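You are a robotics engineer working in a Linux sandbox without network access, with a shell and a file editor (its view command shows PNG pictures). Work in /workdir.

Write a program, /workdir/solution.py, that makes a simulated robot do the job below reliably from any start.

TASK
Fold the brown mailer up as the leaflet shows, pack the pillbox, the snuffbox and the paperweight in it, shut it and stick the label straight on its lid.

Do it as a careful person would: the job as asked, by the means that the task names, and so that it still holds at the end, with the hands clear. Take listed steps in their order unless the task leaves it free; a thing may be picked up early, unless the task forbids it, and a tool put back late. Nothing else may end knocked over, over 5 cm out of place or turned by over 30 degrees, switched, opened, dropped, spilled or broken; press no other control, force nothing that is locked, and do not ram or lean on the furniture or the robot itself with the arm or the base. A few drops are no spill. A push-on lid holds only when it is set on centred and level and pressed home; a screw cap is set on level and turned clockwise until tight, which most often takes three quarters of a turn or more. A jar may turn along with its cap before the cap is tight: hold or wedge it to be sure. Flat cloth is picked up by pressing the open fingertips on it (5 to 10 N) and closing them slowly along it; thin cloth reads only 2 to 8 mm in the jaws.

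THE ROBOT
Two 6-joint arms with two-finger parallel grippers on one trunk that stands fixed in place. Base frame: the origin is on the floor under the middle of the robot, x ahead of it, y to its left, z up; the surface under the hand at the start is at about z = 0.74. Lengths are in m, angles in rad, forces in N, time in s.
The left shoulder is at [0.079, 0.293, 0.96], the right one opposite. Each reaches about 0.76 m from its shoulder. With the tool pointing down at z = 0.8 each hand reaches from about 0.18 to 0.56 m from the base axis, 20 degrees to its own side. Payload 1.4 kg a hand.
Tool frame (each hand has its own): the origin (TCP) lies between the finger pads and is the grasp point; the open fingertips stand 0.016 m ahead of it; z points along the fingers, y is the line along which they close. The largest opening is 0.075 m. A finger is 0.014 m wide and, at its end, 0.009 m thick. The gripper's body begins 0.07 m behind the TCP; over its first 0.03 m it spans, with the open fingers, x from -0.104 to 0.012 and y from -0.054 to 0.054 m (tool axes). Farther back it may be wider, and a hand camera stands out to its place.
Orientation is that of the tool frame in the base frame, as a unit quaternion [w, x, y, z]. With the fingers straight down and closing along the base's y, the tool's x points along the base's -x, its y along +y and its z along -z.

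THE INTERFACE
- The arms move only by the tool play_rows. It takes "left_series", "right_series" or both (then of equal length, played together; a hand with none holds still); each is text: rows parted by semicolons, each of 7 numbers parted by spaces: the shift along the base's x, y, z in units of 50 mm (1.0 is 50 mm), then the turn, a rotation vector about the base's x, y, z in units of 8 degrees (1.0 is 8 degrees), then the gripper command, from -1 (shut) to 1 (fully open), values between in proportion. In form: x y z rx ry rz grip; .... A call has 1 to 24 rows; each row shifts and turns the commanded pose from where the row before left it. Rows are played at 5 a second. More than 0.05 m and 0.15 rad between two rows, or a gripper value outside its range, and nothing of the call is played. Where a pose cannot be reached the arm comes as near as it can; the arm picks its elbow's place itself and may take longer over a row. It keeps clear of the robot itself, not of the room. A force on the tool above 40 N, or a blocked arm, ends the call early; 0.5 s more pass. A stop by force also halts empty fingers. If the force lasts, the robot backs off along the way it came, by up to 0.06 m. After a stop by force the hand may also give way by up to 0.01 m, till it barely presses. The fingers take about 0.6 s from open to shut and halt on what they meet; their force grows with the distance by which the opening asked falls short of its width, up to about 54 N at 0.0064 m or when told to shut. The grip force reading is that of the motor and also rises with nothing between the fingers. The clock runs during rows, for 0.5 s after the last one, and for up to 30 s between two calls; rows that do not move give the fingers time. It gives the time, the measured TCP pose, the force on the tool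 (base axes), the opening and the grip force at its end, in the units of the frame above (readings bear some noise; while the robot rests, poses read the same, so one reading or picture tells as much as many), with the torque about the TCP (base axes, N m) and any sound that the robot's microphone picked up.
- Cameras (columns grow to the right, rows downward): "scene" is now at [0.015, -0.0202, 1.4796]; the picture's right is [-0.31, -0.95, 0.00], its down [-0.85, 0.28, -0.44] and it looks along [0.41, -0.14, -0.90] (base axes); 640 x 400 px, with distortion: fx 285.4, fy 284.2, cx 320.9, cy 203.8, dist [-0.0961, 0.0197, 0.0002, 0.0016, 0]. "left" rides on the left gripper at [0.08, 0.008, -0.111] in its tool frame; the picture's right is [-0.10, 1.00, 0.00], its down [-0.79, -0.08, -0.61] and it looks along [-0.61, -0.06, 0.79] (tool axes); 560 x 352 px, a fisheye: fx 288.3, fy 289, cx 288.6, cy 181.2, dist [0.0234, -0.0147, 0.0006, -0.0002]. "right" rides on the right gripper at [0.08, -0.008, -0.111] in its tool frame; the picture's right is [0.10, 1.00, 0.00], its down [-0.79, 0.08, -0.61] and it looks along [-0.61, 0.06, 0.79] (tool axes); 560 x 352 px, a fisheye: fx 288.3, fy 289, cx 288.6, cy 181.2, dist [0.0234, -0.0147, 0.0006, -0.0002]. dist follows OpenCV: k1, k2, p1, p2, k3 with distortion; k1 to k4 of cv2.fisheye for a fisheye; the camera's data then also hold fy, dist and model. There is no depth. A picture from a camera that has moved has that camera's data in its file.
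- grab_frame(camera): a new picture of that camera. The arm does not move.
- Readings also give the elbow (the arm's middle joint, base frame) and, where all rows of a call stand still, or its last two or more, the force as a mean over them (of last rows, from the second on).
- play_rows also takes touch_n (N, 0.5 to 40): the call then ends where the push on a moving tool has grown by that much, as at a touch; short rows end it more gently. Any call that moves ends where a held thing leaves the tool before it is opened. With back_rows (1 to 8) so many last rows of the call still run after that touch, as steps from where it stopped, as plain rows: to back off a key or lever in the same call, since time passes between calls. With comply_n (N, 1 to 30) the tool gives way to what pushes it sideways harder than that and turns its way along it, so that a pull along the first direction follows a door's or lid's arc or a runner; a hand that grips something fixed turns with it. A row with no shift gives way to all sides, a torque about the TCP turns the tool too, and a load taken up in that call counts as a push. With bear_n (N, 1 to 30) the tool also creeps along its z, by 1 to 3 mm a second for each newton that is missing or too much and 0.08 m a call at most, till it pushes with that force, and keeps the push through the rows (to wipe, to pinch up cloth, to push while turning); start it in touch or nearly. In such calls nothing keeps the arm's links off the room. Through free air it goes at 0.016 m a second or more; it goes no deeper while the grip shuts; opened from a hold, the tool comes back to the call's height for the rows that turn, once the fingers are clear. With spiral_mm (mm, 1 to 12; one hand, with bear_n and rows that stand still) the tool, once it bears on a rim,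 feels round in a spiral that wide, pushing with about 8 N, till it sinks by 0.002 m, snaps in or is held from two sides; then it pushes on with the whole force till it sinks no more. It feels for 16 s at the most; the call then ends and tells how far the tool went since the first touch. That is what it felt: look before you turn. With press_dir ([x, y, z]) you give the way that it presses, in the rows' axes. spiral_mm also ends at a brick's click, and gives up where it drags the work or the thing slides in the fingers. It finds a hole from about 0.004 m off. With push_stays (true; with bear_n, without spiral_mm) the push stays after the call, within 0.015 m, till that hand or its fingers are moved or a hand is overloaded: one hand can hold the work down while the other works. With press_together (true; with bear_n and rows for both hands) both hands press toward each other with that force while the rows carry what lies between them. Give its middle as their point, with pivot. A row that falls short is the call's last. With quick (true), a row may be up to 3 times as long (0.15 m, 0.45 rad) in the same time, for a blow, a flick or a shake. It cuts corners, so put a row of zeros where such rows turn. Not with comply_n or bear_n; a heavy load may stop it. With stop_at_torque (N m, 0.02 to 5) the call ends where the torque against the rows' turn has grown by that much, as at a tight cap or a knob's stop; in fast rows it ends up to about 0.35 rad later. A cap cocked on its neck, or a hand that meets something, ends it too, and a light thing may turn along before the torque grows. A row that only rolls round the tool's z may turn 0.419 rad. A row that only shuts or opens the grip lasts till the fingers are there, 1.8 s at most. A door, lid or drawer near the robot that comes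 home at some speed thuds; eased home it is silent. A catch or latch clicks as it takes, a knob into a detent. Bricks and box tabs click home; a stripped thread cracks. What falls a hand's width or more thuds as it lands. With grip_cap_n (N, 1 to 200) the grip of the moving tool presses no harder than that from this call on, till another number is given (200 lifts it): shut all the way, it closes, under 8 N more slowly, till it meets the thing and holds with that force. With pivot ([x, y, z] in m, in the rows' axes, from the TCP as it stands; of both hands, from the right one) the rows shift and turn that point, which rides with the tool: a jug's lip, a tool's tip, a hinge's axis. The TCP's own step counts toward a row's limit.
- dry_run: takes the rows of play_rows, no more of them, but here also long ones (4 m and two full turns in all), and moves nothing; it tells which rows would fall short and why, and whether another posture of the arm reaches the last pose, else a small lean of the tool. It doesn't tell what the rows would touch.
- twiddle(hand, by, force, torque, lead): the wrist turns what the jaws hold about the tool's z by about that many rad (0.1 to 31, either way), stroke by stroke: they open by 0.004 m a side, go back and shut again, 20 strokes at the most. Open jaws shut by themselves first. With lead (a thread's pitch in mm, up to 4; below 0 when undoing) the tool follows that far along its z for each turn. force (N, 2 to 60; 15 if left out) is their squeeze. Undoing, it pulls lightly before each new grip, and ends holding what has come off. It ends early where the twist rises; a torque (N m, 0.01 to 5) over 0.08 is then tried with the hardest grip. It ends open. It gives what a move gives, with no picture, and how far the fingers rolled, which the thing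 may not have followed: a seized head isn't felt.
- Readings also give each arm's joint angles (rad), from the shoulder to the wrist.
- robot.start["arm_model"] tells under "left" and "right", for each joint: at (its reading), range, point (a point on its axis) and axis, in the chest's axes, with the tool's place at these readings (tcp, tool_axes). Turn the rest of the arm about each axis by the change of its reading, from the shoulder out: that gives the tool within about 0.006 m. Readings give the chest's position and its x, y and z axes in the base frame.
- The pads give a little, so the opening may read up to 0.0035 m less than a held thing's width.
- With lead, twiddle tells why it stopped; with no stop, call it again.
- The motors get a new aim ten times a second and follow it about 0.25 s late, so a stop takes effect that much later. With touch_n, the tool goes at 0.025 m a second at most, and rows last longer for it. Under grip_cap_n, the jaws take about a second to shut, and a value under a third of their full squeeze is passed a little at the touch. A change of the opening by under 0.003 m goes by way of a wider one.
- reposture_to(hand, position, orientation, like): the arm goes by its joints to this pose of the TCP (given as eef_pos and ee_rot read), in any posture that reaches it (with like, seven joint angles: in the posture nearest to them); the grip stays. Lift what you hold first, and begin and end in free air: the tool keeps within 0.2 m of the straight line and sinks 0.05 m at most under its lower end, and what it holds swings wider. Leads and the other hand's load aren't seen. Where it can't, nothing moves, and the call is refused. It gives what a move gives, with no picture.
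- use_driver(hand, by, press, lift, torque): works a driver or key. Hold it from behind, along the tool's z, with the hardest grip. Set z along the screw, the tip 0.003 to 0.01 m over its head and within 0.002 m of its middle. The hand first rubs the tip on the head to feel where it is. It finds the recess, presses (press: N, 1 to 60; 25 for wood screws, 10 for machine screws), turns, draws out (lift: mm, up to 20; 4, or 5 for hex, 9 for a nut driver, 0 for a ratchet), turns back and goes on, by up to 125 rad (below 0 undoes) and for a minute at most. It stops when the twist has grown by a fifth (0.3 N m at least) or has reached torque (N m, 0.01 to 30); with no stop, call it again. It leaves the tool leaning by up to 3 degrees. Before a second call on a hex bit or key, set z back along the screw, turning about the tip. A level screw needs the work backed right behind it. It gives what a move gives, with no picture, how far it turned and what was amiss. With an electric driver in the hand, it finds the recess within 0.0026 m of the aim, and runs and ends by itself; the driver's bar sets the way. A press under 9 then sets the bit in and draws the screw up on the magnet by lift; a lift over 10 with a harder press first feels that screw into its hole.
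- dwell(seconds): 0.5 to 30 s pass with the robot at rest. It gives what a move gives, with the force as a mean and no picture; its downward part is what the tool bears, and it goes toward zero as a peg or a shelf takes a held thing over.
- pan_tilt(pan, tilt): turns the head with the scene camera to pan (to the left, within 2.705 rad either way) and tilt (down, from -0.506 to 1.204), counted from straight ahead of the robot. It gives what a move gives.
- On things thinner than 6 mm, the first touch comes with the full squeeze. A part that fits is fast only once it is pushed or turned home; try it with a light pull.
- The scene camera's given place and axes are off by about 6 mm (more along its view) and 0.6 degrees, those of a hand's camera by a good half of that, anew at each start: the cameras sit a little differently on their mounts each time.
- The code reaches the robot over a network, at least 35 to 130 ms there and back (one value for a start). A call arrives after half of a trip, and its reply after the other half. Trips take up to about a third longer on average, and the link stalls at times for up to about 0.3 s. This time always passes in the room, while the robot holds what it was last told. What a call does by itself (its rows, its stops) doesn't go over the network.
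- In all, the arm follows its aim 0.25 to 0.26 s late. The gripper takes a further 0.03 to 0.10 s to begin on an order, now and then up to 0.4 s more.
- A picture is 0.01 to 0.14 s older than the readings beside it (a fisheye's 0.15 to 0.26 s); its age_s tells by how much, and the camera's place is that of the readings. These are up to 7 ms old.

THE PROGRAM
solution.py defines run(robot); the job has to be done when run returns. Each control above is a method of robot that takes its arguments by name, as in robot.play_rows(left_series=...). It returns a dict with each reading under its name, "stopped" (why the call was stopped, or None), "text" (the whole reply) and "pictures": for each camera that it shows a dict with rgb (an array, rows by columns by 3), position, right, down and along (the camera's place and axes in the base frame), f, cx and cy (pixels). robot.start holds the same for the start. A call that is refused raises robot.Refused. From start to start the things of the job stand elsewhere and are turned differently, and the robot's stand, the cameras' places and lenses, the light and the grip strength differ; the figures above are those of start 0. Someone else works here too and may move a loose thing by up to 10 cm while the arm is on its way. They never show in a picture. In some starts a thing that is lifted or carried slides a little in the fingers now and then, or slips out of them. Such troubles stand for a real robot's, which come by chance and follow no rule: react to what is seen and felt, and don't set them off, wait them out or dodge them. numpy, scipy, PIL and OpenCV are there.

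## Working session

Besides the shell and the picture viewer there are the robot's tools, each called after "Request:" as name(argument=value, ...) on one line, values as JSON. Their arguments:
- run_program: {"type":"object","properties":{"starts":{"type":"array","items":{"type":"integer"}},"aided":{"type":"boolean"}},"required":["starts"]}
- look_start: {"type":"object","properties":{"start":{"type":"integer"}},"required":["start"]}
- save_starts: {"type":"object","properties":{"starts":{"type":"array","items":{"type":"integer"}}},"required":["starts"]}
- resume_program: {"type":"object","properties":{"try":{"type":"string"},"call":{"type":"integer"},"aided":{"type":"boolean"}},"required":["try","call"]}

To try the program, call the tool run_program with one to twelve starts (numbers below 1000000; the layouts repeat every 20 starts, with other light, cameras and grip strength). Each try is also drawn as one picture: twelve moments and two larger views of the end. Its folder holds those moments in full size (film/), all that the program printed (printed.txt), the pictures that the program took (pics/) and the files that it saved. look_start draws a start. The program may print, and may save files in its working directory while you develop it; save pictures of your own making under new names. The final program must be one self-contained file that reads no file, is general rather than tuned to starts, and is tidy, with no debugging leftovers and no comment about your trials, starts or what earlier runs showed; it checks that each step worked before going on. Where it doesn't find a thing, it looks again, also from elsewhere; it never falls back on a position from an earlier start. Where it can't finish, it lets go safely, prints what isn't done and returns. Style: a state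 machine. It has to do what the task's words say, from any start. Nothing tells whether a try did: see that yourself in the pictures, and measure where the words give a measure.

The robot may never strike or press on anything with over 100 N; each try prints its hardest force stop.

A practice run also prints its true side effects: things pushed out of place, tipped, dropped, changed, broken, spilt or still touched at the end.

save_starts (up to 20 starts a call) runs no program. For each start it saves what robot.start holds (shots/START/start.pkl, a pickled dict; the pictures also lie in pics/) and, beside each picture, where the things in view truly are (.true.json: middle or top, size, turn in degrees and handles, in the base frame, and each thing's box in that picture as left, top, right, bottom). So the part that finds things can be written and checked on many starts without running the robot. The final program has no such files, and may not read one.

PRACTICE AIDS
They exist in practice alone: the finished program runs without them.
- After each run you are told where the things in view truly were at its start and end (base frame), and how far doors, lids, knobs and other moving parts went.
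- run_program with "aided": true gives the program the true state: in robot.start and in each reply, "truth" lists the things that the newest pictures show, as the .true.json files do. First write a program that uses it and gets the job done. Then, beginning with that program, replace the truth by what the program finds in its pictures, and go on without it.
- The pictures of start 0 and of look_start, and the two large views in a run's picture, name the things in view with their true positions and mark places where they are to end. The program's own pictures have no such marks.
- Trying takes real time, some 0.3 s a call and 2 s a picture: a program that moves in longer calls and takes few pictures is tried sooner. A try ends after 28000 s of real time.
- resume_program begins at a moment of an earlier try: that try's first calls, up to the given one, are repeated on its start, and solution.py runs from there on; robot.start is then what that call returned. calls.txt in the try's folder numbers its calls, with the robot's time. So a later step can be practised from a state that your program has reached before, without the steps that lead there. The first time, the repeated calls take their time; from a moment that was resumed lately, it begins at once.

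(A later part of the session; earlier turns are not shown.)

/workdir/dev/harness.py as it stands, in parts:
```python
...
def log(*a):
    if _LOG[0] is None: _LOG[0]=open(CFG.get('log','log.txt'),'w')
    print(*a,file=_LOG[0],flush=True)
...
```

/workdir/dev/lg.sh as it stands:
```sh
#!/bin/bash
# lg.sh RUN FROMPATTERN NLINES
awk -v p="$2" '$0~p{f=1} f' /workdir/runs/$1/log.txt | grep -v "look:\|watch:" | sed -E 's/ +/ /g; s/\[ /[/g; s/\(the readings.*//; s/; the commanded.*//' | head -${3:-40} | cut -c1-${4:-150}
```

```bash
cd /workdir; dev/lg.sh 089_start61 "== fold_sides from call 265" 48 200 | sed -E 's/LFe=[0-9]+ LBe=[0-9]+ //; s/lid=[-0-9]+ //; s/Rw=[-0-9]+ //' | cut -c1-165
```

```text
== fold_sides from call 265 t=565 real=955: F=87 B=77 RFe=88 RBe=86 Ro=42 Rt=21 Ri=3 | (405.0 156.9 -3.7)
 280 hold_down:6 l[-4 39 3] d[3 0 0] g0 | F=87 B=77 RFe=88 RBe=86 Ro=42 Rt=21 Ri=3 | (405.0 156.8 -3.7)
 281 roll_side:5 r[3 187 43] d[1 1 0] g0 | F=87 B=77 RFe=88 RBe=86 Ro=42 Rt=21 Ri=3 | (404.9 156.8 -3.7)
 282 roll_side:6 r[8 84 38] d[-3 -2 1] g33 l[-4 38 3] d[3 1 0] g0 | F=87 B=77 RFe=89 RBe=89 Ro=88 Rt=65 Ri=69 | (404.9 156.8 -3.6)
 [call 284] stopped in row 3 (right hand): the held thing left the tool
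 287 roll_side:8 l[-3 38 3] d[2 1 0] g0 r[8 87 33] d[-3 2 -5] g19 | F=87 B=78 RFe=90 RBe=91 Ro=90 Rt=54 Ri=107 | (405.8 158.2 -4.3)
 287 roll_side:8 r[8 87 33] d[-3 2 -5] g19 l[-3 38 3] d[2 1 0] g0 | F=87 B=78 RFe=90 RBe=91 Ro=90 Rt=54 Ri=107 | (405.8 158.2 -4.3)
 288 lock_side:6 r[10 94 32] d[-7 2 -6] g8 | F=87 B=79 RFe=90 RBe=90 Ro=90 Rt=56 Ri=122 | (405.7 158.4 -4.3)
 289 lock_side:7 r[10 94 32] d[-7 2 -6] g8 | F=87 B=79 RFe=90 RBe=90 Ro=90 Rt=56 Ri=122 | (405.7 158.4 -4.3)
 290 leave_floor:2 l[-22 190 149] d[2 0 1] g0 | F=87 B=79 RFe=90 RBe=90 Ro=90 Rt=58 Ri=122 | (405.8 157.9 -4.3) t1
 291 lock_side:11 r[8 98 30] d[-5 -2 -4] g8 | F=87 B=79 RFe=90 RBe=90 Ro=90 Rt=59 Ri=120 | (405.9 157.8 -4.4) t1
 292 lock_side:11 r[7 99 29] d[-4 -4 -3] g10 | F=87 B=79 RFe=90 RBe=90 Ro=90 Rt=60 Ri=120 | (405.4 157.8 -4.5)
 293 lock_side:11 r[6 97 29] d[-3 -1 -3] g12 | F=87 B=80 RFe=90 RBe=90 Ro=90 Rt=60 Ri=120 | (407.4 161.1 -6.7)
 294 lock_side:11 r[3 96 29] d[0 -1 -3] g14 | F=87 B=80 RFe=90 RBe=90 Ro=90 Rt=61 Ri=119 | (406.2 162.4 -7.7)
 295 lock_side:13 r[3 96 29] d[0 0 -3] g16 | F=87 B=80 RFe=90 RBe=90 Ro=90 Rt=61 Ri=119 | (406.2 162.3 -7.8)
 296 lock_side:14 r[6 91 29] d[-3 4 -3] g8 | F=87 B=80 RFe=90 RBe=90 Ro=90 Rt=60 Ri=119 | (405.2 162.5 -6.3)
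 297 lock_side:15 r[5 93 26] d[-2 2 0] g16 | F=87 B=80 RFe=90 RBe=90 Ro=90 Rt=54 Ri=116 | (404.2 157.8 -6.7)
 298 lock_side:16 r[4 96 28] d[-1 -1 2] g70 | F=87 B=80 RFe=89 RBe=86 Ro=60 Rt=35 Ri=72 | (403.4 153.2 -6.2)
 299 lock_side:17 r[-24 95 98] d[2 0 2] g70 | F=87 B=80 RFe=89 RBe=86 Ro=52 Rt=35 Ri=71 | (402.1 155.2 -7.5)
 SEEN q356 1.1s F=86 B=80 Ro=52 Rt=35 Ri=69 (401.4 156.8 -7.1) err(-1 2 0.3) 
== fold_sides from call 279 t=609 real=1028: F=87 B=80 RFe=89 RBe=86 Ro=52 Rt=35 Ri=71 | (402.0 155.2 -7.5)
 305 hold_down:6 l[-4 39 3] d[3 0 0] g0 | F=87 B=80 RFe=89 RBe=86 Ro=52 Rt=35 Ri=71 | (402.2 155.2 -7.3)
 306 nudge_walls:6 r[-77 59 46] d[1 1 0] g0 | F=87 B=80 RFe=89 RBe=86 Ro=52 Rt=35 Ri=71 | (402.0 155.3 -7.4)
 307 nudge_walls:7 r[-53 59 47] d[-2 1 -1] g0 l[-5 38 3] d[4 1 0] g0 | F=93 B=80 RFe=89 RBe=86 Ro=52 Rt=35 Ri=71 | (401.9 155.3 -7.4)
 308 nudge_walls:8 r[-69 60 45] d[0 0 1] g0 l[-4 38 3] d[3 1 0] g0 | F=87 B=80 RFe=89 RBe=86 Ro=52 Rt=35 Ri=71 | (402.0 155.3 -7.4)
 309 nudge_walls:12 r[90 117 102] d[2 -1 2] g0 | F=87 B=80 RFe=89 RBe=86 Ro=52 Rt=35 Ri=71 | (402.0 155.2 -7.4)
 310 nudge_walls:13 r[38 116 107] d[6 0 3] g0 l[-4 38 3] d[3 1 0] g0 | F=87 B=80 RFe=89 RBe=86 Ro=52 Rt=35 Ri=71 | (402.0 155.2 -7.4)
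 311 nudge_walls:14 r[74 117 107] d[0 -1 0] g0 l[-4 38 3] d[3 1 0] g0 | F=87 B=80 RFe=89 RBe=86 Ro=52 Rt=35 Ri=71 | (402.0 155.2 -7.4)
 312 nudge_walls:15 r[2 221 89] d[1 -1 1] g0 | F=87 B=80 RFe=89 RBe=86 Ro=52 Rt=35 Ri=71 | (402.0 155.2 -7.4)
 313 leave_floor:2 l[-20 189 150] d[0 1 0] g0 | F=87 B=80 RFe=89 RBe=86 Ro=52 Rt=35 Ri=71 | (401.9 155.3 -7.4)
 SEEN q361 1.3s F=86 B=80 Ro=52 Rt=35 Ri=69 (400.7 157.6 -7.1) err(-1 2 0.4) 
== fold_sides from call 304 t=636 real=1071: F=87 B=80 RFe=89 RBe=86 Ro=52 Rt=35 Ri=71 | (402.0 155.3 -7.5)
 319 hold_down:6 l[-6 39 2] d[5 0 1] g0 | F=87 B=80 RFe=89 RBe=86 Ro=52 Rt=35 Ri=71 | (402.1 155.2 -7.3)
 320 roll_side:5 r[5 123 54] d[0 0 0] g69 | F=87 B=80 RFe=89 RBe=86 Ro=52 Rt=35 Ri=71 | (402.0 155.1 -7.4)
 [call 321] stopped in row 9 (right hand): the held thing left the tool
 324 roll_side:6 l[-4 38 3] d[3 1 0] g0 r[6 85 31] d[-1 -3 8] g32 | F=86 B=88 RFe=89 RBe=89 Ro=86 Rt=47 Ri=96 | (405.3 155.0 -8.0)
 324 roll_side:6 r[6 85 31] d[-1 -3 8] g32 l[-4 38 3] d[3 1 0] g0 | F=86 B=88 RFe=89 RBe=89 Ro=86 Rt=47 Ri=96 | (405.3 155.0 -8.0)
 326 roll_side:8 r[6 89 27] d[-2 0 1] g19 l[-4 38 3] d[3 1 0] g0 | F=86 B=88 RFe=89 RBe=89 Ro=89 Rt=54 Ri=110 | (405.3 155.1 -8.0)
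 327 lock_side:6 r[8 96 26] d[-5 0 0] g7 | F=86 B=88 RFe=90 RBe=90 Ro=90 Rt=59 Ri=121 | (405.6 155.1 -8.0)
 328 lock_side:7 r[8 96 26] d[-5 0 0] g7 | F=86 B=88 RFe=90 RBe=90 Ro=90 Rt=59 Ri=121 | (405.6 155.1 -8.0)
 329 leave_floor:2 l[-23 191 149] d[3 -1 1] g0 | F=86 B=88 RFe=90 RBe=90 Ro=90 Rt=59 Ri=121 | (405.2 155.1 -7.8)
 330 lock_side:11 r[6 96 25] d[-3 0 1] g8 | F=86 B=88 RFe=90 RBe=90 Ro=90 Rt=60 Ri=119 | (407.3 158.0 -8.3) t1
 331 lock_side:11 r[3 95 29] d[0 0 -3] g9 | F=86 B=88 RFe=90 RBe=90 Ro=90 Rt=61 Ri=118 | (405.3 160.0 -9.6) t2
 332 lock_side:11 r[2 90 30] d[1 6 -4] g10 | F=86 B=88 RFe=90 RBe=90 Ro=90 Rt=62 Ri=118 | (409.1 165.8 -11.9) t2
 333 lock_side:11 r[3 84 32] d[0 12 -6] g12 | F=86 B=88 RFe=90 RBe=90 Ro=90 Rt=63 Ri=117 | (413.3 171.2 -13.9) t2
 334 lock_side:13 r[2 86 24] d[1 9 2] g15 | F=86 B=88 RFe=90 RBe=90 Ro=90 Rt=64 Ri=116 | (412.7 169.1 -14.5)
 335 lock_side:14 r[6 91 25] d[-3 4 1] g8 | F=86 B=88 RFe=90 RBe=90 Ro=90 Rt=60 Ri=119 | (409.3 159.6 -10.1)
 336 lock_side:15 r[1 98 20] d[2 -3 6] g16 | F=86 B=88 RFe=90 RBe=90 Ro=90 Rt=55 Ri=117 | (405.2 149.2 -10.9)
```

```bash
cd /workdir; dev/lg.sh 089_start69 "== raise_front_wall" 100 200 | grep -v "hold_down\|leave_floor\|nudge_walls\|fold_ears:" | sed -E 's/LFe=[-0-9]+ LBe=[-0-9]+ //; s/lid=[-0-9]+ //; s/tuck=[-0-9]+ //; s/Rw=[-0-9]+ //; s/ l\[[^|]*\|/ |/' | cut -c1-150 | head -62
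```

```text
== raise_front_wall from call 192 t=382 real=664: F=86 B=74 RFe=-8 RBe=-15 | (421.4 145.0 0.5)
 207 press_over:15 r[99 129 7] d[2 1 -2] g0 | F=86 B=74 RFe=-8 RBe=-15 | (421.4 145.0 0.4)
 208 press_over:16 r[37 78 28] d[-9 -6 -5] g0 | F=86 B=80 RFe=-8 RBe=144 | (421.2 145.0 0.3)
 210 press_over:19 r[-11 145 65] d[0 -2 -1] g0 | F=86 B=80 RFe=-8 RBe=84 | (421.1 145.0 0.3)
 212 press_over:15 r[-80 138 11] d[-1 1 -3] g0 | F=86 B=80 RFe=-8 RBe=84 | (421.1 145.0 0.3)
 213 press_over:16 r[-35 82 15] d[13 -5 3] g0 | F=83 B=80 RFe=145 RBe=84 | (421.8 145.1 0.5)
 215 press_over:19 r[-27 139 72] d[0 0 -1] g0 | F=83 B=80 RFe=85 RBe=84 | (421.7 145.0 0.5)
 SEEN q326 1.2s F=82 B=80 RFe=85 RBe=80 (426.6 150.9 0.8) err(5 6 0.3) 
== fold_ears from call 205 t=430 real=730: F=83 B=80 RFe=85 RBe=84 | (421.8 145.0 0.5)
 224 press_over:15 r[18 122 24] d[-1 1 -2] g0 | F=83 B=80 RFe=85 RBe=84 | (421.7 145.0 0.5)
 225 press_over:16 r[39 72 27] d[-9 -3 -6] g0 | F=83 B=75 RFe=85 RBe=152 | (421.8 145.1 0.5)
 227 press_over:19 r[-11 144 64] d[-1 -1 -1] g0 | F=83 B=75 RFe=68 RBe=90 | (421.7 145.0 0.5)
 SEEN q324 1.1s F=81 B=76 RFe=84 RBe=91 (426.5 150.9 0.8) err(5 6 0.3) RFe 83/68
== fold_ears from call 222 t=460 real=772: F=83 B=75 RFe=68 RBe=90 | (421.7 145.0 0.5)
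 236 press_over:15 | F=82 B=75 RFe=68 RBe=90 | (421.7 145.0 0.5)
 237 press_over:16 | F=82 B=77 RFe=68 RBe=90 Ro=2 | (421.1 144.8 0.6) t2
 239 press_over:19 | F=82 B=77 RFe=68 RBe=90 | (421.0 145.0 0.6)
 241 press_over:15 | F=82 B=77 RFe=68 RBe=90 | (421.0 145.0 0.6)
 242 press_over:16 | F=80 B=77 RFe=68 RBe=90 | (421.2 144.9 0.5)
 244 press_over:19 | F=80 B=77 RFe=68 RBe=90 | (421.1 145.0 0.6)
 SEEN q352 1.2s F=79 B=78 RFe=83 RBe=91 (425.8 150.4 0.8) err(5 5 0.2) RFe 82/68
== fold_ears from call 234 t=508 real=844: F=80 B=77 RFe=68 RBe=90 | (421.2 145.0 0.6)
 SEEN q337 1.5s F=86 B=89 (426.1 150.3 0.9) err(4 5 0.0) 
== fold_sides from call 251 t=535 real=888: F=87 B=89 RFe=68 RBe=90 | (422.0 145.1 0.8)
 267 crease_side:4 r[3 238 64] d[0 0 -3] g0 | F=87 B=88 RFe=68 RBe=90 | (421.9 144.9 0.7)
 268 crease_side:6 r[1 221 1] d[2 1 -1] g0 | F=87 B=88 RFe=68 RBe=90 | (422.0 145.0 0.8)
 269 crease_side:10 r[0 184 65] d[0 14 0] g0 | F=87 B=88 RFe=68 RBe=90 Ro=4 Rt=48 Ri=15 | (422.0 145.0 0.9)
 271 crease_side:12 r[4 229 28] d[-1 0 -2] g0 | F=87 B=88 RFe=68 RBe=90 Rt=23 Ri=2 | (422.0 144.9 0.9)
 SEEN q334 1.3s F=86 B=89 Rt=21 Ri=7 (427.1 156.0 0.5) err(5 5 0.2) 
== fold_sides from call 265 t=560 real=925: F=87 B=88 RFe=68 RBe=90 Rt=23 Ri=3 | (422.1 151.2 0.2)
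 279 raise_side:4 r[5 241 42] d[-2 2 -1] g0 | F=87 B=88 RFe=68 RBe=90 Rt=24 Ri=3 | (422.3 150.9 0.2)
 280 raise_side:5 r[6 211 13] d[-3 9 -7] g0 | F=87 B=88 RFe=68 RBe=90 Rt=28 Ri=4 | (422.3 151.0 0.2)
 281 raise_side:9 r[2 68 110] d[4 8 -3] g0 | F=80 B=88 RFe=75 RBe=90 Rt=28 Ri=4 | (422.7 150.9 0.3)
 283 raise_side:11 r[8 186 74] d[-1 1 -4] g0 | F=80 B=88 RFe=75 RBe=90 Ro=13 Rt=23 Ri=2 | (422.7 150.7 0.2)
 SEEN q341 1.3s F=80 B=89 Ro=14 Rt=20 Ri=5 (427.1 155.9 0.4) err(4 5 0.3) 
== fold_sides from call 277 t=587 real=965: F=80 B=88 RFe=75 RBe=90 Ro=13 Rt=23 Ri=2 | (422.9 150.7 0.2)
 291 raise_side:4 r[4 242 43] d[-1 0 -1] g0 | F=80 B=88 RFe=75 RBe=90 Ro=13 Rt=23 Ri=2 | (422.8 150.8 0.3)
 292 raise_side:5 r[9 203 14] d[-6 17 -8] g0 | F=80 B=88 RFe=75 RBe=90 Ro=16 Rt=26 Ri=4 | (422.8 150.7 0.3)
 293 raise_side:9 r[6 60 110] d[3 7 -3] g0 | F=80 B=88 RFe=84 RBe=90 Ro=16 Rt=26 Ri=4 | (423.0 150.8 0.5)
 295 raise_side:11 r[11 178 74] d[-2 0 -4] g0 | F=80 B=88 RFe=84 RBe=90 Ro=26 Rt=22 Ri=3 | (422.8 150.6 0.4)
 SEEN q348 1.4s F=79 B=88 Ro=26 Rt=25 Ri=-7 (427.7 154.8 0.3) err(5 6 -0.0) 
== fold_sides from call 289 t=614 real=1003: F=80 B=88 RFe=84 RBe=90 Ro=24 Rt=21 Ri=2 | (423.0 149.2 0.4)
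 SEEN q339 1.7s F=86 B=89 Ro=26 Rt=25 Ri=-7 (427.9 154.2 0.3) err(4 5 0.3) 
== fold_sides from call 301 t=640 real=1048: F=87 B=89 RFe=84 RBe=90 Ro=24 Rt=21 Ri=2 | (424.0 149.0 0.0)
 317 roll_side:5 r[-3 194 45] d[7 -6 -2] g0 | F=87 B=88 RFe=84 RBe=90 Rt=42 Ri=11 | (424.6 149.3 0.8)
 318 roll_side:6 r[6 96 52] d[-2 -14 -13] g33 | F=87 B=88 RFe=92 RBe=92 Ro=36 Rt=115 Ri=4 | (426.0 150.4 2.0)
 320 roll_side:8 r[25 94 53] d[-20 -5 -25] g19 | F=87 B=88 RFe=89 RBe=90 Ro=30 Rt=117 Ri=5 | (426.2 150.3 1.9)
 321 lock_side:6 r[21 90 45] d[-18 5 -19] g0 | F=87 B=88 RFe=91 RBe=90 Ro=13 Rt=130 Ri=10 | (426.4 150.2 1.7)
 322 lock_side:7 r[21 90 45] d[-18 5 -19] g0 | F=87 B=88 RFe=91 RBe=90 Ro=13 Rt=130 Ri=10 | (426.4 150.2 1.7)
 324 lock_side:11 r[17 101 39] d[-14 -5 -13] g0 | F=87 B=93 RFe=85 RBe=84 Rt=136 Ri=10 | (425.2 150.1 1.3)
 325 lock_side:11 r[16 102 38] d[-13 -6 -12] g0 | F=87 B=93 RFe=85 RBe=84 Rt=136 Ri=10 | (425.2 150.1 1.3)
 326 lock_side:11 r[13 107 38] d[-10 -12 -12] g0 | F=87 B=93 RFe=85 RBe=84 Rt=136 Ri=10 | (425.0 143.9 0.0)
 327 lock_side:11 r[12 109 38] d[-9 -13 -12] g0 | F=87 B=93 RFe=85 RBe=84 Rt=135 Ri=10 | (424.9 142.9 -0.3)
 328 lock_side:13 r[11 109 38] d[-8 -14 -12] g0 | F=87 B=93 RFe=85 RBe=84 Rt=135 Ri=10 | (424.9 142.0 -0.3)
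 329 lock_side:14 r[12 103 38] d[-9 -8 -12] g0 | F=87 B=93 RFe=87 RBe=87 Ro=2 Rt=138 Ri=10 | (425.0 142.2 -0.4)
 330 lock_side:15 r[10 98 37] d[-7 -2 -11] g16 | F=87 B=93 RFe=89 RBe=90 Ro=4 Rt=139 Ri=9 | (425.0 137.7 -0.6)
 MOVED brown mailer 22 mm [0.425, 0.116, 0.741] -90.0 0 call 331
 331 lock_side:16 r[11 93 39] d[-8 3 -9] g69 | F=87 B=93 RFe=89 RBe=90 Ro=4 Rt=140 Ri=9 | (424.9 116.0 -0.4)
 332 lock_side:17 r[-22 94 101] d[0 1 -1] g69 | F=86 B=88 RFe=85 RBe=90 Ro=14 Rt=82 Ri=3 | (418.0 116.1 -3.4)
 SEEN q346 1.5s F=86 B=88 Ro=14 Rt=59 Ri=28 (423.2 120.8 -3.2) err(5 5 0.2) 
== fold_sides from call 315 t=679 real=1115: F=86 B=88 RFe=85 RBe=90 Ro=14 Rt=82 Ri=3 | (418.0 116.1 -3.4)
 339 raise_side:4 r[5 242 44] d[-2 0 -3] g0 | F=86 B=88 RFe=85 RBe=90 Ro=14 Rt=82 Ri=3 | (417.9 116.2 -3.4)
```

```bash
cd /workdir; cat > dev/rolls.py <<'EOF'
import glob,re,sys
for f in sorted(sum((glob.glob('/workdir/runs/%s_start*/log.txt'%r) for r in sys.argv[1:]),[])):
    cur=[];prev=None
    for l in open(f):
        m=re.match(r'\s*(\d+) (roll_side|lock_side):(\d+)',l)
        if 'click' in l and cur: cur.append('CLICK')
        if m:
            if (m.group(1))==prev: continue
            prev=m.group(1)
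            a=dict(re.findall(r'(\w+)=(-?\d+)',l))
            if not cur:
                h=re.search(r'([lr])\[',l).group(1).upper(); y=re.search(r'\| \(([-\d.]+) ([-\d.]+)',l)
                cur=['%s %s y%s F%s B%s e%s,%s %s/%s/%s:'%(f.split('/')[3][:3]+'/'+f.split('/')[3][9:],h,y and y.group(2).split('.')[0],a.get('F'),a.get('B'),a.get(h+'Fe'),a.get(h+'Be'),a.get(h+'o',0),a.get(h+'t',0),a.get(h+'i',0))]
                continue
            g=re.search(h.lower()+r'\[[^|]*?g(\d+)',l)
            if m.group(2)=='roll_side' or int(m.group(3)) in(7,11): cur.append(('%s/%s'%(a.get(h+'t',0),a.get(h+'i',0)))+('g'+g.group(1) if g and m.group(2)=='lock_side' else ''))
        if l.startswith('== ') and cur:
            a=dict(re.findall(r'(\w+)=(-?\d+)',l)); print(*cur,'=>',a.get(h+'o',0),a.get(h+'t',0)); cur=[]
EOF
python3 dev/rolls.py 088 089 | cut -c1-170
```

```text
088/22 R y29 F88 B88 e88,90 45/22/3: 99/31 98/61 69/111g8 CLICK => 90 83
088/22 L y19 F87 B88 e83,87 46/16/1: 99/24 98/59 79/87g13 CLICK => 90 82
088/24 R y10 F87 B90 e90,89 44/19/1: 99/26 98/61 84/80g15 CLICK => 90 80
088/24 L y4 F87 B88 e83,89 45/17/3: 99/26 98/59 83/81g14 CLICK => 90 80
088/26 R y59 F87 B89 e87,89 46/16/3: 99/28 98/59 81/84g13 CLICK => 90 82
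088/26 L y51 F87 B88 e90,91 46/17/1: 99/24 98/60 81/84g14 CLICK => 90 86
088/27 R y36 F86 B89 e88,87 44/19/4: 99/27 93/66 85/78g15 CLICK => 90 88
088/27 L y25 F86 B88 e88,90 45/15/1: 99/23 98/52 90/72g15 => 52 57
088/27 L y25 F86 B88 e86,89 52/57/60: 68/74 81/86 68/112g8 CLICK => 90 83
088/28 R y55 F87 B88 e85,88 44/16/1: 99/25 99/59 86/77g14 CLICK => 90 81
088/33 R y107 F79 B88 e77,84 44/19/1: 70/58 67/92 68/112g8 => 52 40
088/33 R y107 F81 B87 e80,84 52/40/67: 52/93 59/107 63/117g8 => 52 40
088/33 R y104 F84 B85 e82,84 52/40/70: 21/96 57/106 62/117g8 => 52 40
088/33 R y99 F84 B85 e82,84 52/40/70: 21/96 58/106 62/118g7 => 52 40
088/33 R y97 F84 B85 e82,84 52/40/70: 22/94 58/107 62/118g7 => 52 40
088/33 R y93 F84 B85 e82,84 52/40/70: 48/91 58/105 62/118g8 => 52 40
088/34 R y153 F83 B74 e83,84 45/19/3: 61/68 45/109 51/124g8 => 52 32
088/34 R y152 F82 B79 e83,84 52/32/72: 15/99 11/104 5/110g29 => 38 18
088/36 R y39 F87 B88 e86,87 43/17/1: 99/22 99/59 87/76g14 => 90 79
088/36 L y32 F86 B88 e88,88 46/15/1: 99/25 CLICK 98/60 80/86g13 CLICK => 90 84
088/37 R y53 F87 B89 e89,89 46/17/1: 99/28 98/59 80/85g14 CLICK => 90 86
088/37 L y42 F87 B88 e89,90 45/17/1: 99/23 98/59 82/83g14 CLICK => 90 87
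088/38 R y10 F84 B87 e81,86 42/21/1: 86/40 88/64 69/111g8 CLICK => 90 80
088/38 L y-3 F84 B87 e86,89 44/15/1: 92/29 93/65 78/90g12 CLICK => 90 82
088/52 R y152 F86 B87 e84,86 31/25/1: 97/26 98/60 82/83g13 CLICK => 90 83
088/52 L y141 F86 B87 e87,88 45/15/1: 99/28 98/59 78/90g13 CLICK => 90 81
089/60 R y16 F88 B89 e88,90 44/15/1: 99/25 99/59 84/79g15 73/108g8 79/102g9 CLICK 82/98g11 => 90 84
089/60 L y10 F88 B88 e90,89 45/20/1: 99/27 98/61 76/92g12 74/107g8 CLICK 80/101g10 => 90 80
089/61 R y156 F87 B77 e88,86 42/21/3: 65/69 54/107 56/122g8 59/120g8 60/120g10 60/120g12 61/119g14 => 52 35
089/61 R y155 F87 B80 e89,86 52/35/71: 47/96 54/110 59/121g7 60/119g8 61/118g9 62/118g10 63/117g12 => 52 35
089/61 R y143 F87 B86 e88,86 52/35/71: 37/104 44/118 56/123g8 59/120g8 60/120g10 60/119g11 61/118g12 => 52 30
089/61 R y142 F87 B88 e88,86 52/31/73: 13/106 48/111 57/122g8 59/120g8 60/120g9 61/119g11 62/118g13 => 52 32
089/61 R y139 F87 B85 e88,86 52/32/73: 44/100 50/114 57/122g7 59/120g8 60/120g9 61/118g10 62/118g11 => 52 32
089/61 R y138 F87 B86 e88,86 52/32/73: 15/105 -6/129 53/125g8 59/121g8 59/120g9 60/120g12 60/120g14 => 52 30
089/61 R y137 F87 B85 e88,86 52/29/75: 41/103 47/117 57/123g8 59/120g8 60/120g9 60/119g10 61/118g12 => 52 31
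089/61 R y135 F87 B88 e88,86 52/31/75: 24/116 33/128 56/123g7 60/120g8 60/120g10 60/119g11 61/118g13 => 52 30
089/65 R y14 F88 B86 e92,90 42/23/1: 99/29 98/62 70/111g8 73/107g8 CLICK 80/101g11 => 90 81
089/65 L y7 F87 B86 e91,90 46/15/1: 99/21 98/59 70/110g8 73/108g8 78/102g10 CLICK 80/100g11 => 90 81
089/67 R y33 F89 B86 e87,88 42/16/1: 99/21 99/59 81/84g14 74/96g13 68/112g10 76/104g12 CLICK 87/94g14 => 90 87
089/67 L y21 F88 B86 e92,91 46/16/1: 99/27 98/58 84/79g14 80/85g14 80/86g15 70/110g10 CLICK 80/100g12 => 90 81
089/68 R y61 F87 B89 e82,85 43/16/1: 97/28 98/59 89/73g16 85/78g15 84/79g18 72/108g12 CLICK 80/100g13 => 90 84
089/68 L y49 F86 B88 e88,86 45/15/3: 99/24 98/55 86/77g15 83/81g14 82/82g17 76/104g11 CLICK 83/97g13 => 90 84
089/69 R y149 F87 B88 e84,90 0/42/11: 115/4 117/5 130/10g0 136/10g0 136/10g0 136/10g0 135/10g0 => 14 82
089/70 R y20 F87 B89 e86,88 45/17/1: 99/23 99/60 83/81g14 76/93g12 75/94g14 75/105g11 CLICK 82/98g13 => 90 86
089/70 L y12 F87 B89 e86,86 45/17/1: 99/23 99/59 84/79g14 71/109g8 78/102g9 CLICK 85/96g10 => 90 86
089/72 R y139 F86 B87 e85,85 44/24/4: 98/27 97/53 81/84g13 73/107g8 79/101g9 CLICK 85/95g11 => 90 86
089/72 L y138 F86 B86 e89,85 44/14/1: 96/31 98/61 70/110g8 74/107g8 CLICK 80/100g10 => 90 81
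089/73 R y107 F88 B88 e88,88 45/21/4: 100/28 99/59 82/83g14 71/109g8 77/103g10 CLICK 87/94g12 => 90 88
089/73 L y98 F88 B88 e89,90 46/16/1: 98/33 97/62 77/90g13 73/107g8 79/101g10 CLICK 86/95g11 => 90 86
089/74 R y135 F88 B88 e85,85 43/20/1: 99/27 98/60 77/91g12 74/106g9 CLICK 80/100g10 => 90 82
089/74 L y122 F87 B87 e90,83 46/16/1: 99/25 99/59 86/77g15 83/81g15 82/82g17 74/106g12 CLICK 80/100g13 => 90 82
089/78 R y7 F87 B86 e93,83 45/14/1: 98/24 95/64 81/84g14 76/92g13 71/109g9 78/102g11 CLICK 86/94g12 => 90 86
089/78 L y4 F87 B86 e90,88 44/19/1: 98/25 98/60 86/77g14 81/84g13 81/84g14 80/86g14 70/110g11 => 52 57
089/78 L y5 F87 B86 e88,87 52/57/60: 67/74 76/92 68/112g8 72/108g8 75/106g9 CLICK 80/101g10 => 90 83
```

```bash
cd /workdir; ls runs/089_start79/pics/*.png | sed -n 25,40p | xargs -n1 basename | tr '\n' ' '; sed -n '/^class View/,$p' src/a_base.py; cat dev/off.py
```

```text
123_scene.png 126_left.png 139_scene.png 142_left.png 154_scene.png 157_left.png 161_scene.png 164_left.png 168_scene.png 171_left.png 175_scene.png 178_left.png 182_scene.png 185_left.png 189_scene.png 192_left.png class View:
    """A picture with its lens and the pose of its camera. Its colours are balanced by those of the table."""

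    def __init__(self, picture, pose, name):
        self.rgb = np.asarray(picture['rgb'])
        self.height, self.width = self.rgb.shape[:2]
        self.focal = np.array([picture['f'], picture.get('fy', picture['f'])], float)
        self.centre = np.array([picture['cx'], picture['cy']], float) - 0.5
        self.dist = np.array(picture.get('dist', np.zeros(5)), float)
        self.fisheye = picture.get('model') == 'fisheye'
        self.pose, self.name = pose, name
        smooth = gaussian_filter(self.rgb.astype(np.float32), (0.5, 0.5, 0))
        sparse = smooth[::4, ::4].reshape(-1, 3)
        green = sparse[sparse[:, 1] > 1.15 * sparse[:, 0] + 3]
        if len(green) > 300:
            smooth *= TABLE_COLOUR / np.median(green, axis=0)
        self.light = smooth.sum(axis=2) + 12
        self.warmth = smooth[..., 0] - smooth[..., 1]
        self.red = self.warmth / self.light
        self.yellow = (smooth[..., 1] - smooth[..., 2]) / self.light
        self.card = (self.red > 0.025) & (self.red < 0.17) & (self.yellow > 0.03) & (self.yellow < 0.2)
        self.table = (self.red < -0.05) & (self.yellow < 0.13)
        tint = self.red + self.yellow
        plain = (np.abs(self.red) < 0.035) & (tint < 0.06)
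        robot = cv2.dilate(cv2.erode(np.uint8(plain & (self.light < 330)), np.ones((4, 4))), np.ones((7, 7)))
        kind = (self.card & (tint > 0.085)) * 1.0 - (self.table | plain & (self.light > 400))
        self.layers = np.float32(np.dstack([tint, np.log(self.light), kind, robot]))

    def project(self, points, pose=None):
        X = (pose or self.pose).local(points)
        d = self.dist
        if self.fisheye:
            r = np.hypot(X[..., 0], X[..., 1]) + 1e-12
            angle = np.arctan2(r, X[..., 2])
            a2 = angle * angle
            xy = X[..., :2] * (angle * (1 + a2 * (d[0] + a2 * (d[1] + a2 * (d[2] + a2 * d[3])))) / r)[..., None]
        else:
            z = np.maximum(X[..., 2], 1e-3)
            a, b = X[..., 0] / z, X[..., 1] / z
            r2 = np.minimum(a * a + b * b, 4)
            k = 1 + r2 * (d[0] + r2 * (d[1] + r2 * d[4]))
            xy = np.stack([a * k + 2 * d[2] * a * b + d[3] * (r2 + 2 * a * a),
                           b * k + d[2] * (r2 + 2 * b * b) + 2 * d[3] * a * b], axis=-1)
        return xy * self.focal + self.centre

    def rays(self, pixels):
        K = np.array([[self.focal[0], 0, self.centre[0]], [0, self.focal[1], self.centre[1]], [0, 0, 1]])
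        undistort = cv2.fisheye.undistortPoints if self.fisheye else cv2.undistortPoints
        xy = undistort(np.asarray(pixels, float).reshape(-1, 1, 2), K, self.dist).reshape(-1, 2)
        return unit(np.c_[xy, np.ones(len(xy))]) @ self.pose.R.T

    def on_level(self, pixels, z):
        """Where the rays of these pixels meet the level plane at height z."""
        rays = self.rays(pixels)
        return self.pose.p + rays * ((z - self.pose.p[2]) / rays[:, 2])[:, None]

    def sample(self, image, pixels, outside=0.0):
        return map_coordinates(np.asarray(image, np.float32), [pixels[..., 1], pixels[..., 0]], order=1, cval=outside)

    def normals(self, points, tangents, pose=None):
        """Pixels of edge points, and the unit normals of their edges in the picture."""
        pixels = self.project(points, pose)
        along = self.project(points + 1e-4 * tangents, pose) - pixels
        along /= np.linalg.norm(along, axis=1, keepdims=True) + 1e-12
        return pixels, np.c_[along[:, 1], -along[:, 0]]


def finger_outline():
    """Points and tangents of the open fingers' outline as a hand's own camera sees it."""
    corner, knee = np.array([5.1, 3.5, 0]), np.array([7.1, 5.6, -21])
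    edges = [(corner, knee, np.linspace(0.2, 0.9, 12)),
             (corner * (1, 0, 1), corner, np.linspace(0.35, 0.65, 4)),
             (np.array([-29.4, 0, -34]), np.array([-8, 0, -4]), np.linspace(0, 1, 12))]
    points = np.vstack([a + t[:, None] * (b - a) for a, b, t in edges]) * MM + (0, OPENING / 2, 0)
    tangents = np.vstack([np.tile(unit(b - a), (len(t), 1)) for a, b, t in edges])
    return np.vstack([points, points * (1, -1, 1)]), np.vstack([tangents, tangents * (-1, 1, -1)])


def fit_mount(views, given):
    """The camera's real place on its hand, from where the dark open fingers show in its pictures."""
    view = views[0]
    contrast = np.mean([v.rgb.mean(axis=2) + 2.0 * np.ptp(v.rgb, axis=2) for v in views], axis=0)
    contrast = gaussian_filter(contrast, 0.6)
    points, tangents = finger_outline()
    _, normals = view.normals(points, tangents, given)

    def score(step):
        pixels = view.project(points, given.nudged(step))
        rise = view.sample(contrast, pixels + 2 * normals) - view.sample(contrast, pixels - 2 * normals)
        return np.clip(rise, -30, 30).sum()

    step = max((np.r_[given.R @ (a, b, c) * MM, 0, 0, 0] for a in np.arange(-9, 9.1, 1)
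                for b in np.arange(-9, 9.1, 1.5) for c in np.arange(-15, 15.1, 3)), key=score)
    spread = np.r_[[0.004] * 3, [0.005] * 3]
    for reach in (4, 3, 2):
        pixels, normals = view.normals(points, tangents, given.nudged(step))
        offsets = np.arange(-reach - 1, reach + 1.01, 0.25)
        profile = view.sample(contrast, pixels[:, None] + offsets[:, None] * normals[:, None])
        rise = profile[:, 8:] - profile[:, :-8]
        found = pixels + normals * offsets[rise.argmax(axis=1) + 4][:, None]
        weight = (rise.max(axis=1) > 8) / 0.7
        step = least_squares(
            lambda s: np.r_[((view.project(points, given.nudged(s)) - found) * normals).sum(axis=1) * weight, s / spread],
            step, loss='soft_l1', x_scale=spread).x
    return given.nudged(step)
# offline: load src + harness, and a start
import glob,pickle,sys
exec(''.join(open(p).read() for p in sorted(glob.glob('/workdir/src/*.py'))+['/workdir/dev/harness.py']))
CFG['log']='/tmp/log.txt'
def panel_poses(box,a): return Mailer(box,a).panel_poses()
def start(n): return pickle.load(open('/workdir/shots/%d/start.pkl'%n,'rb'))
import json
def things(n):
    d=json.load(open('/workdir/shots/%d/pics/000_scene.true.json'%n))
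    if not isinstance(d,list): d=[v for v in d.values() if isinstance(v,list) and v and isinstance(v[0],dict)][0]
    return {t['name']:t for t in d}
```

```bash
cd /workdir; ls; ls src dev; wc -l src/*.py
```

```text
dev
old
pics
runs
shots
solution.py
src
start0
v
dev:
build.py
cal.pkl
cal2.pkl
camx.py
dry.py
e0.py
e1.py
e2.py
e3.py
ev.py
fake.py
fing.py
fing2.py
fing3.py
fit0.py
fit1.py
fit2.py
fit3.py
fit4.py
fit5.py
fit6.py
g1.py
g10.py
g11.py
g12.py
g13.py
g14.py
g15.py
g2.py
g3.py
g4.py
g5.py
g6.py
g7.py
g8.py
g9.py
geo.py
h_lid_088.py
harness.py
kin0.py
lg.sh
off.py
opt.py
reach.py
rolls.py
sites.py
sub.py
t1.py
t2.py
top.py
truthgeo.py
vis.py
w1.py
w2.py
x1.py

src:
a_base.py
b_rig.py
c0_model.py
c_blank.py
c_fit.py
d_calib.py
e_moves.py
f_walls.py
g_sides.py
h_lid.py
i_find.py
i_things.py
j_label.py
j_zeyes.py
k_job.py
   355 src/a_base.py
   220 src/b_rig.py
    66 src/c0_model.py
    89 src/c_blank.py
   206 src/c_fit.py
    57 src/d_calib.py
   110 src/e_moves.py
   148 src/f_walls.py
   140 src/g_sides.py
   177 src/h_lid.py
    78 src/i_find.py
   120 src/i_things.py
   102 src/j_label.py
   120 src/j_zeyes.py
   362 src/k_job.py
  2350 total
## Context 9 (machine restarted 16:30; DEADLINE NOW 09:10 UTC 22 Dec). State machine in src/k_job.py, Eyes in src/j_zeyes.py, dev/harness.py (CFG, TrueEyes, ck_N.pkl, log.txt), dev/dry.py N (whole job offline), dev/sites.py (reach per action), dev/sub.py
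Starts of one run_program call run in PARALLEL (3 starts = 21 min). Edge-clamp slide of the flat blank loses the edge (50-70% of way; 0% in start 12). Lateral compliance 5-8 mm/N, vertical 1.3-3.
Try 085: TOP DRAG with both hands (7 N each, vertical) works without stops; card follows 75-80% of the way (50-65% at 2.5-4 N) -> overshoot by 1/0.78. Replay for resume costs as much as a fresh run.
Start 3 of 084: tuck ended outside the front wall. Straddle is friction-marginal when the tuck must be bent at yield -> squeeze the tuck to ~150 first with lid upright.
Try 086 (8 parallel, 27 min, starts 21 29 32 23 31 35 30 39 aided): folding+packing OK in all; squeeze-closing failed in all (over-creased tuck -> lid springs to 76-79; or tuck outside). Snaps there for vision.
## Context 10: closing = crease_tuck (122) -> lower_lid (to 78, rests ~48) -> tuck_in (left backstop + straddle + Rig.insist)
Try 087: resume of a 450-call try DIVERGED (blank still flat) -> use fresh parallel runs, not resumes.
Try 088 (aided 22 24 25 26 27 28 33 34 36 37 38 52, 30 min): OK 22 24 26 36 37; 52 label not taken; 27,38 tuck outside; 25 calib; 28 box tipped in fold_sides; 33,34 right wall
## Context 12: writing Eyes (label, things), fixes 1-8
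```

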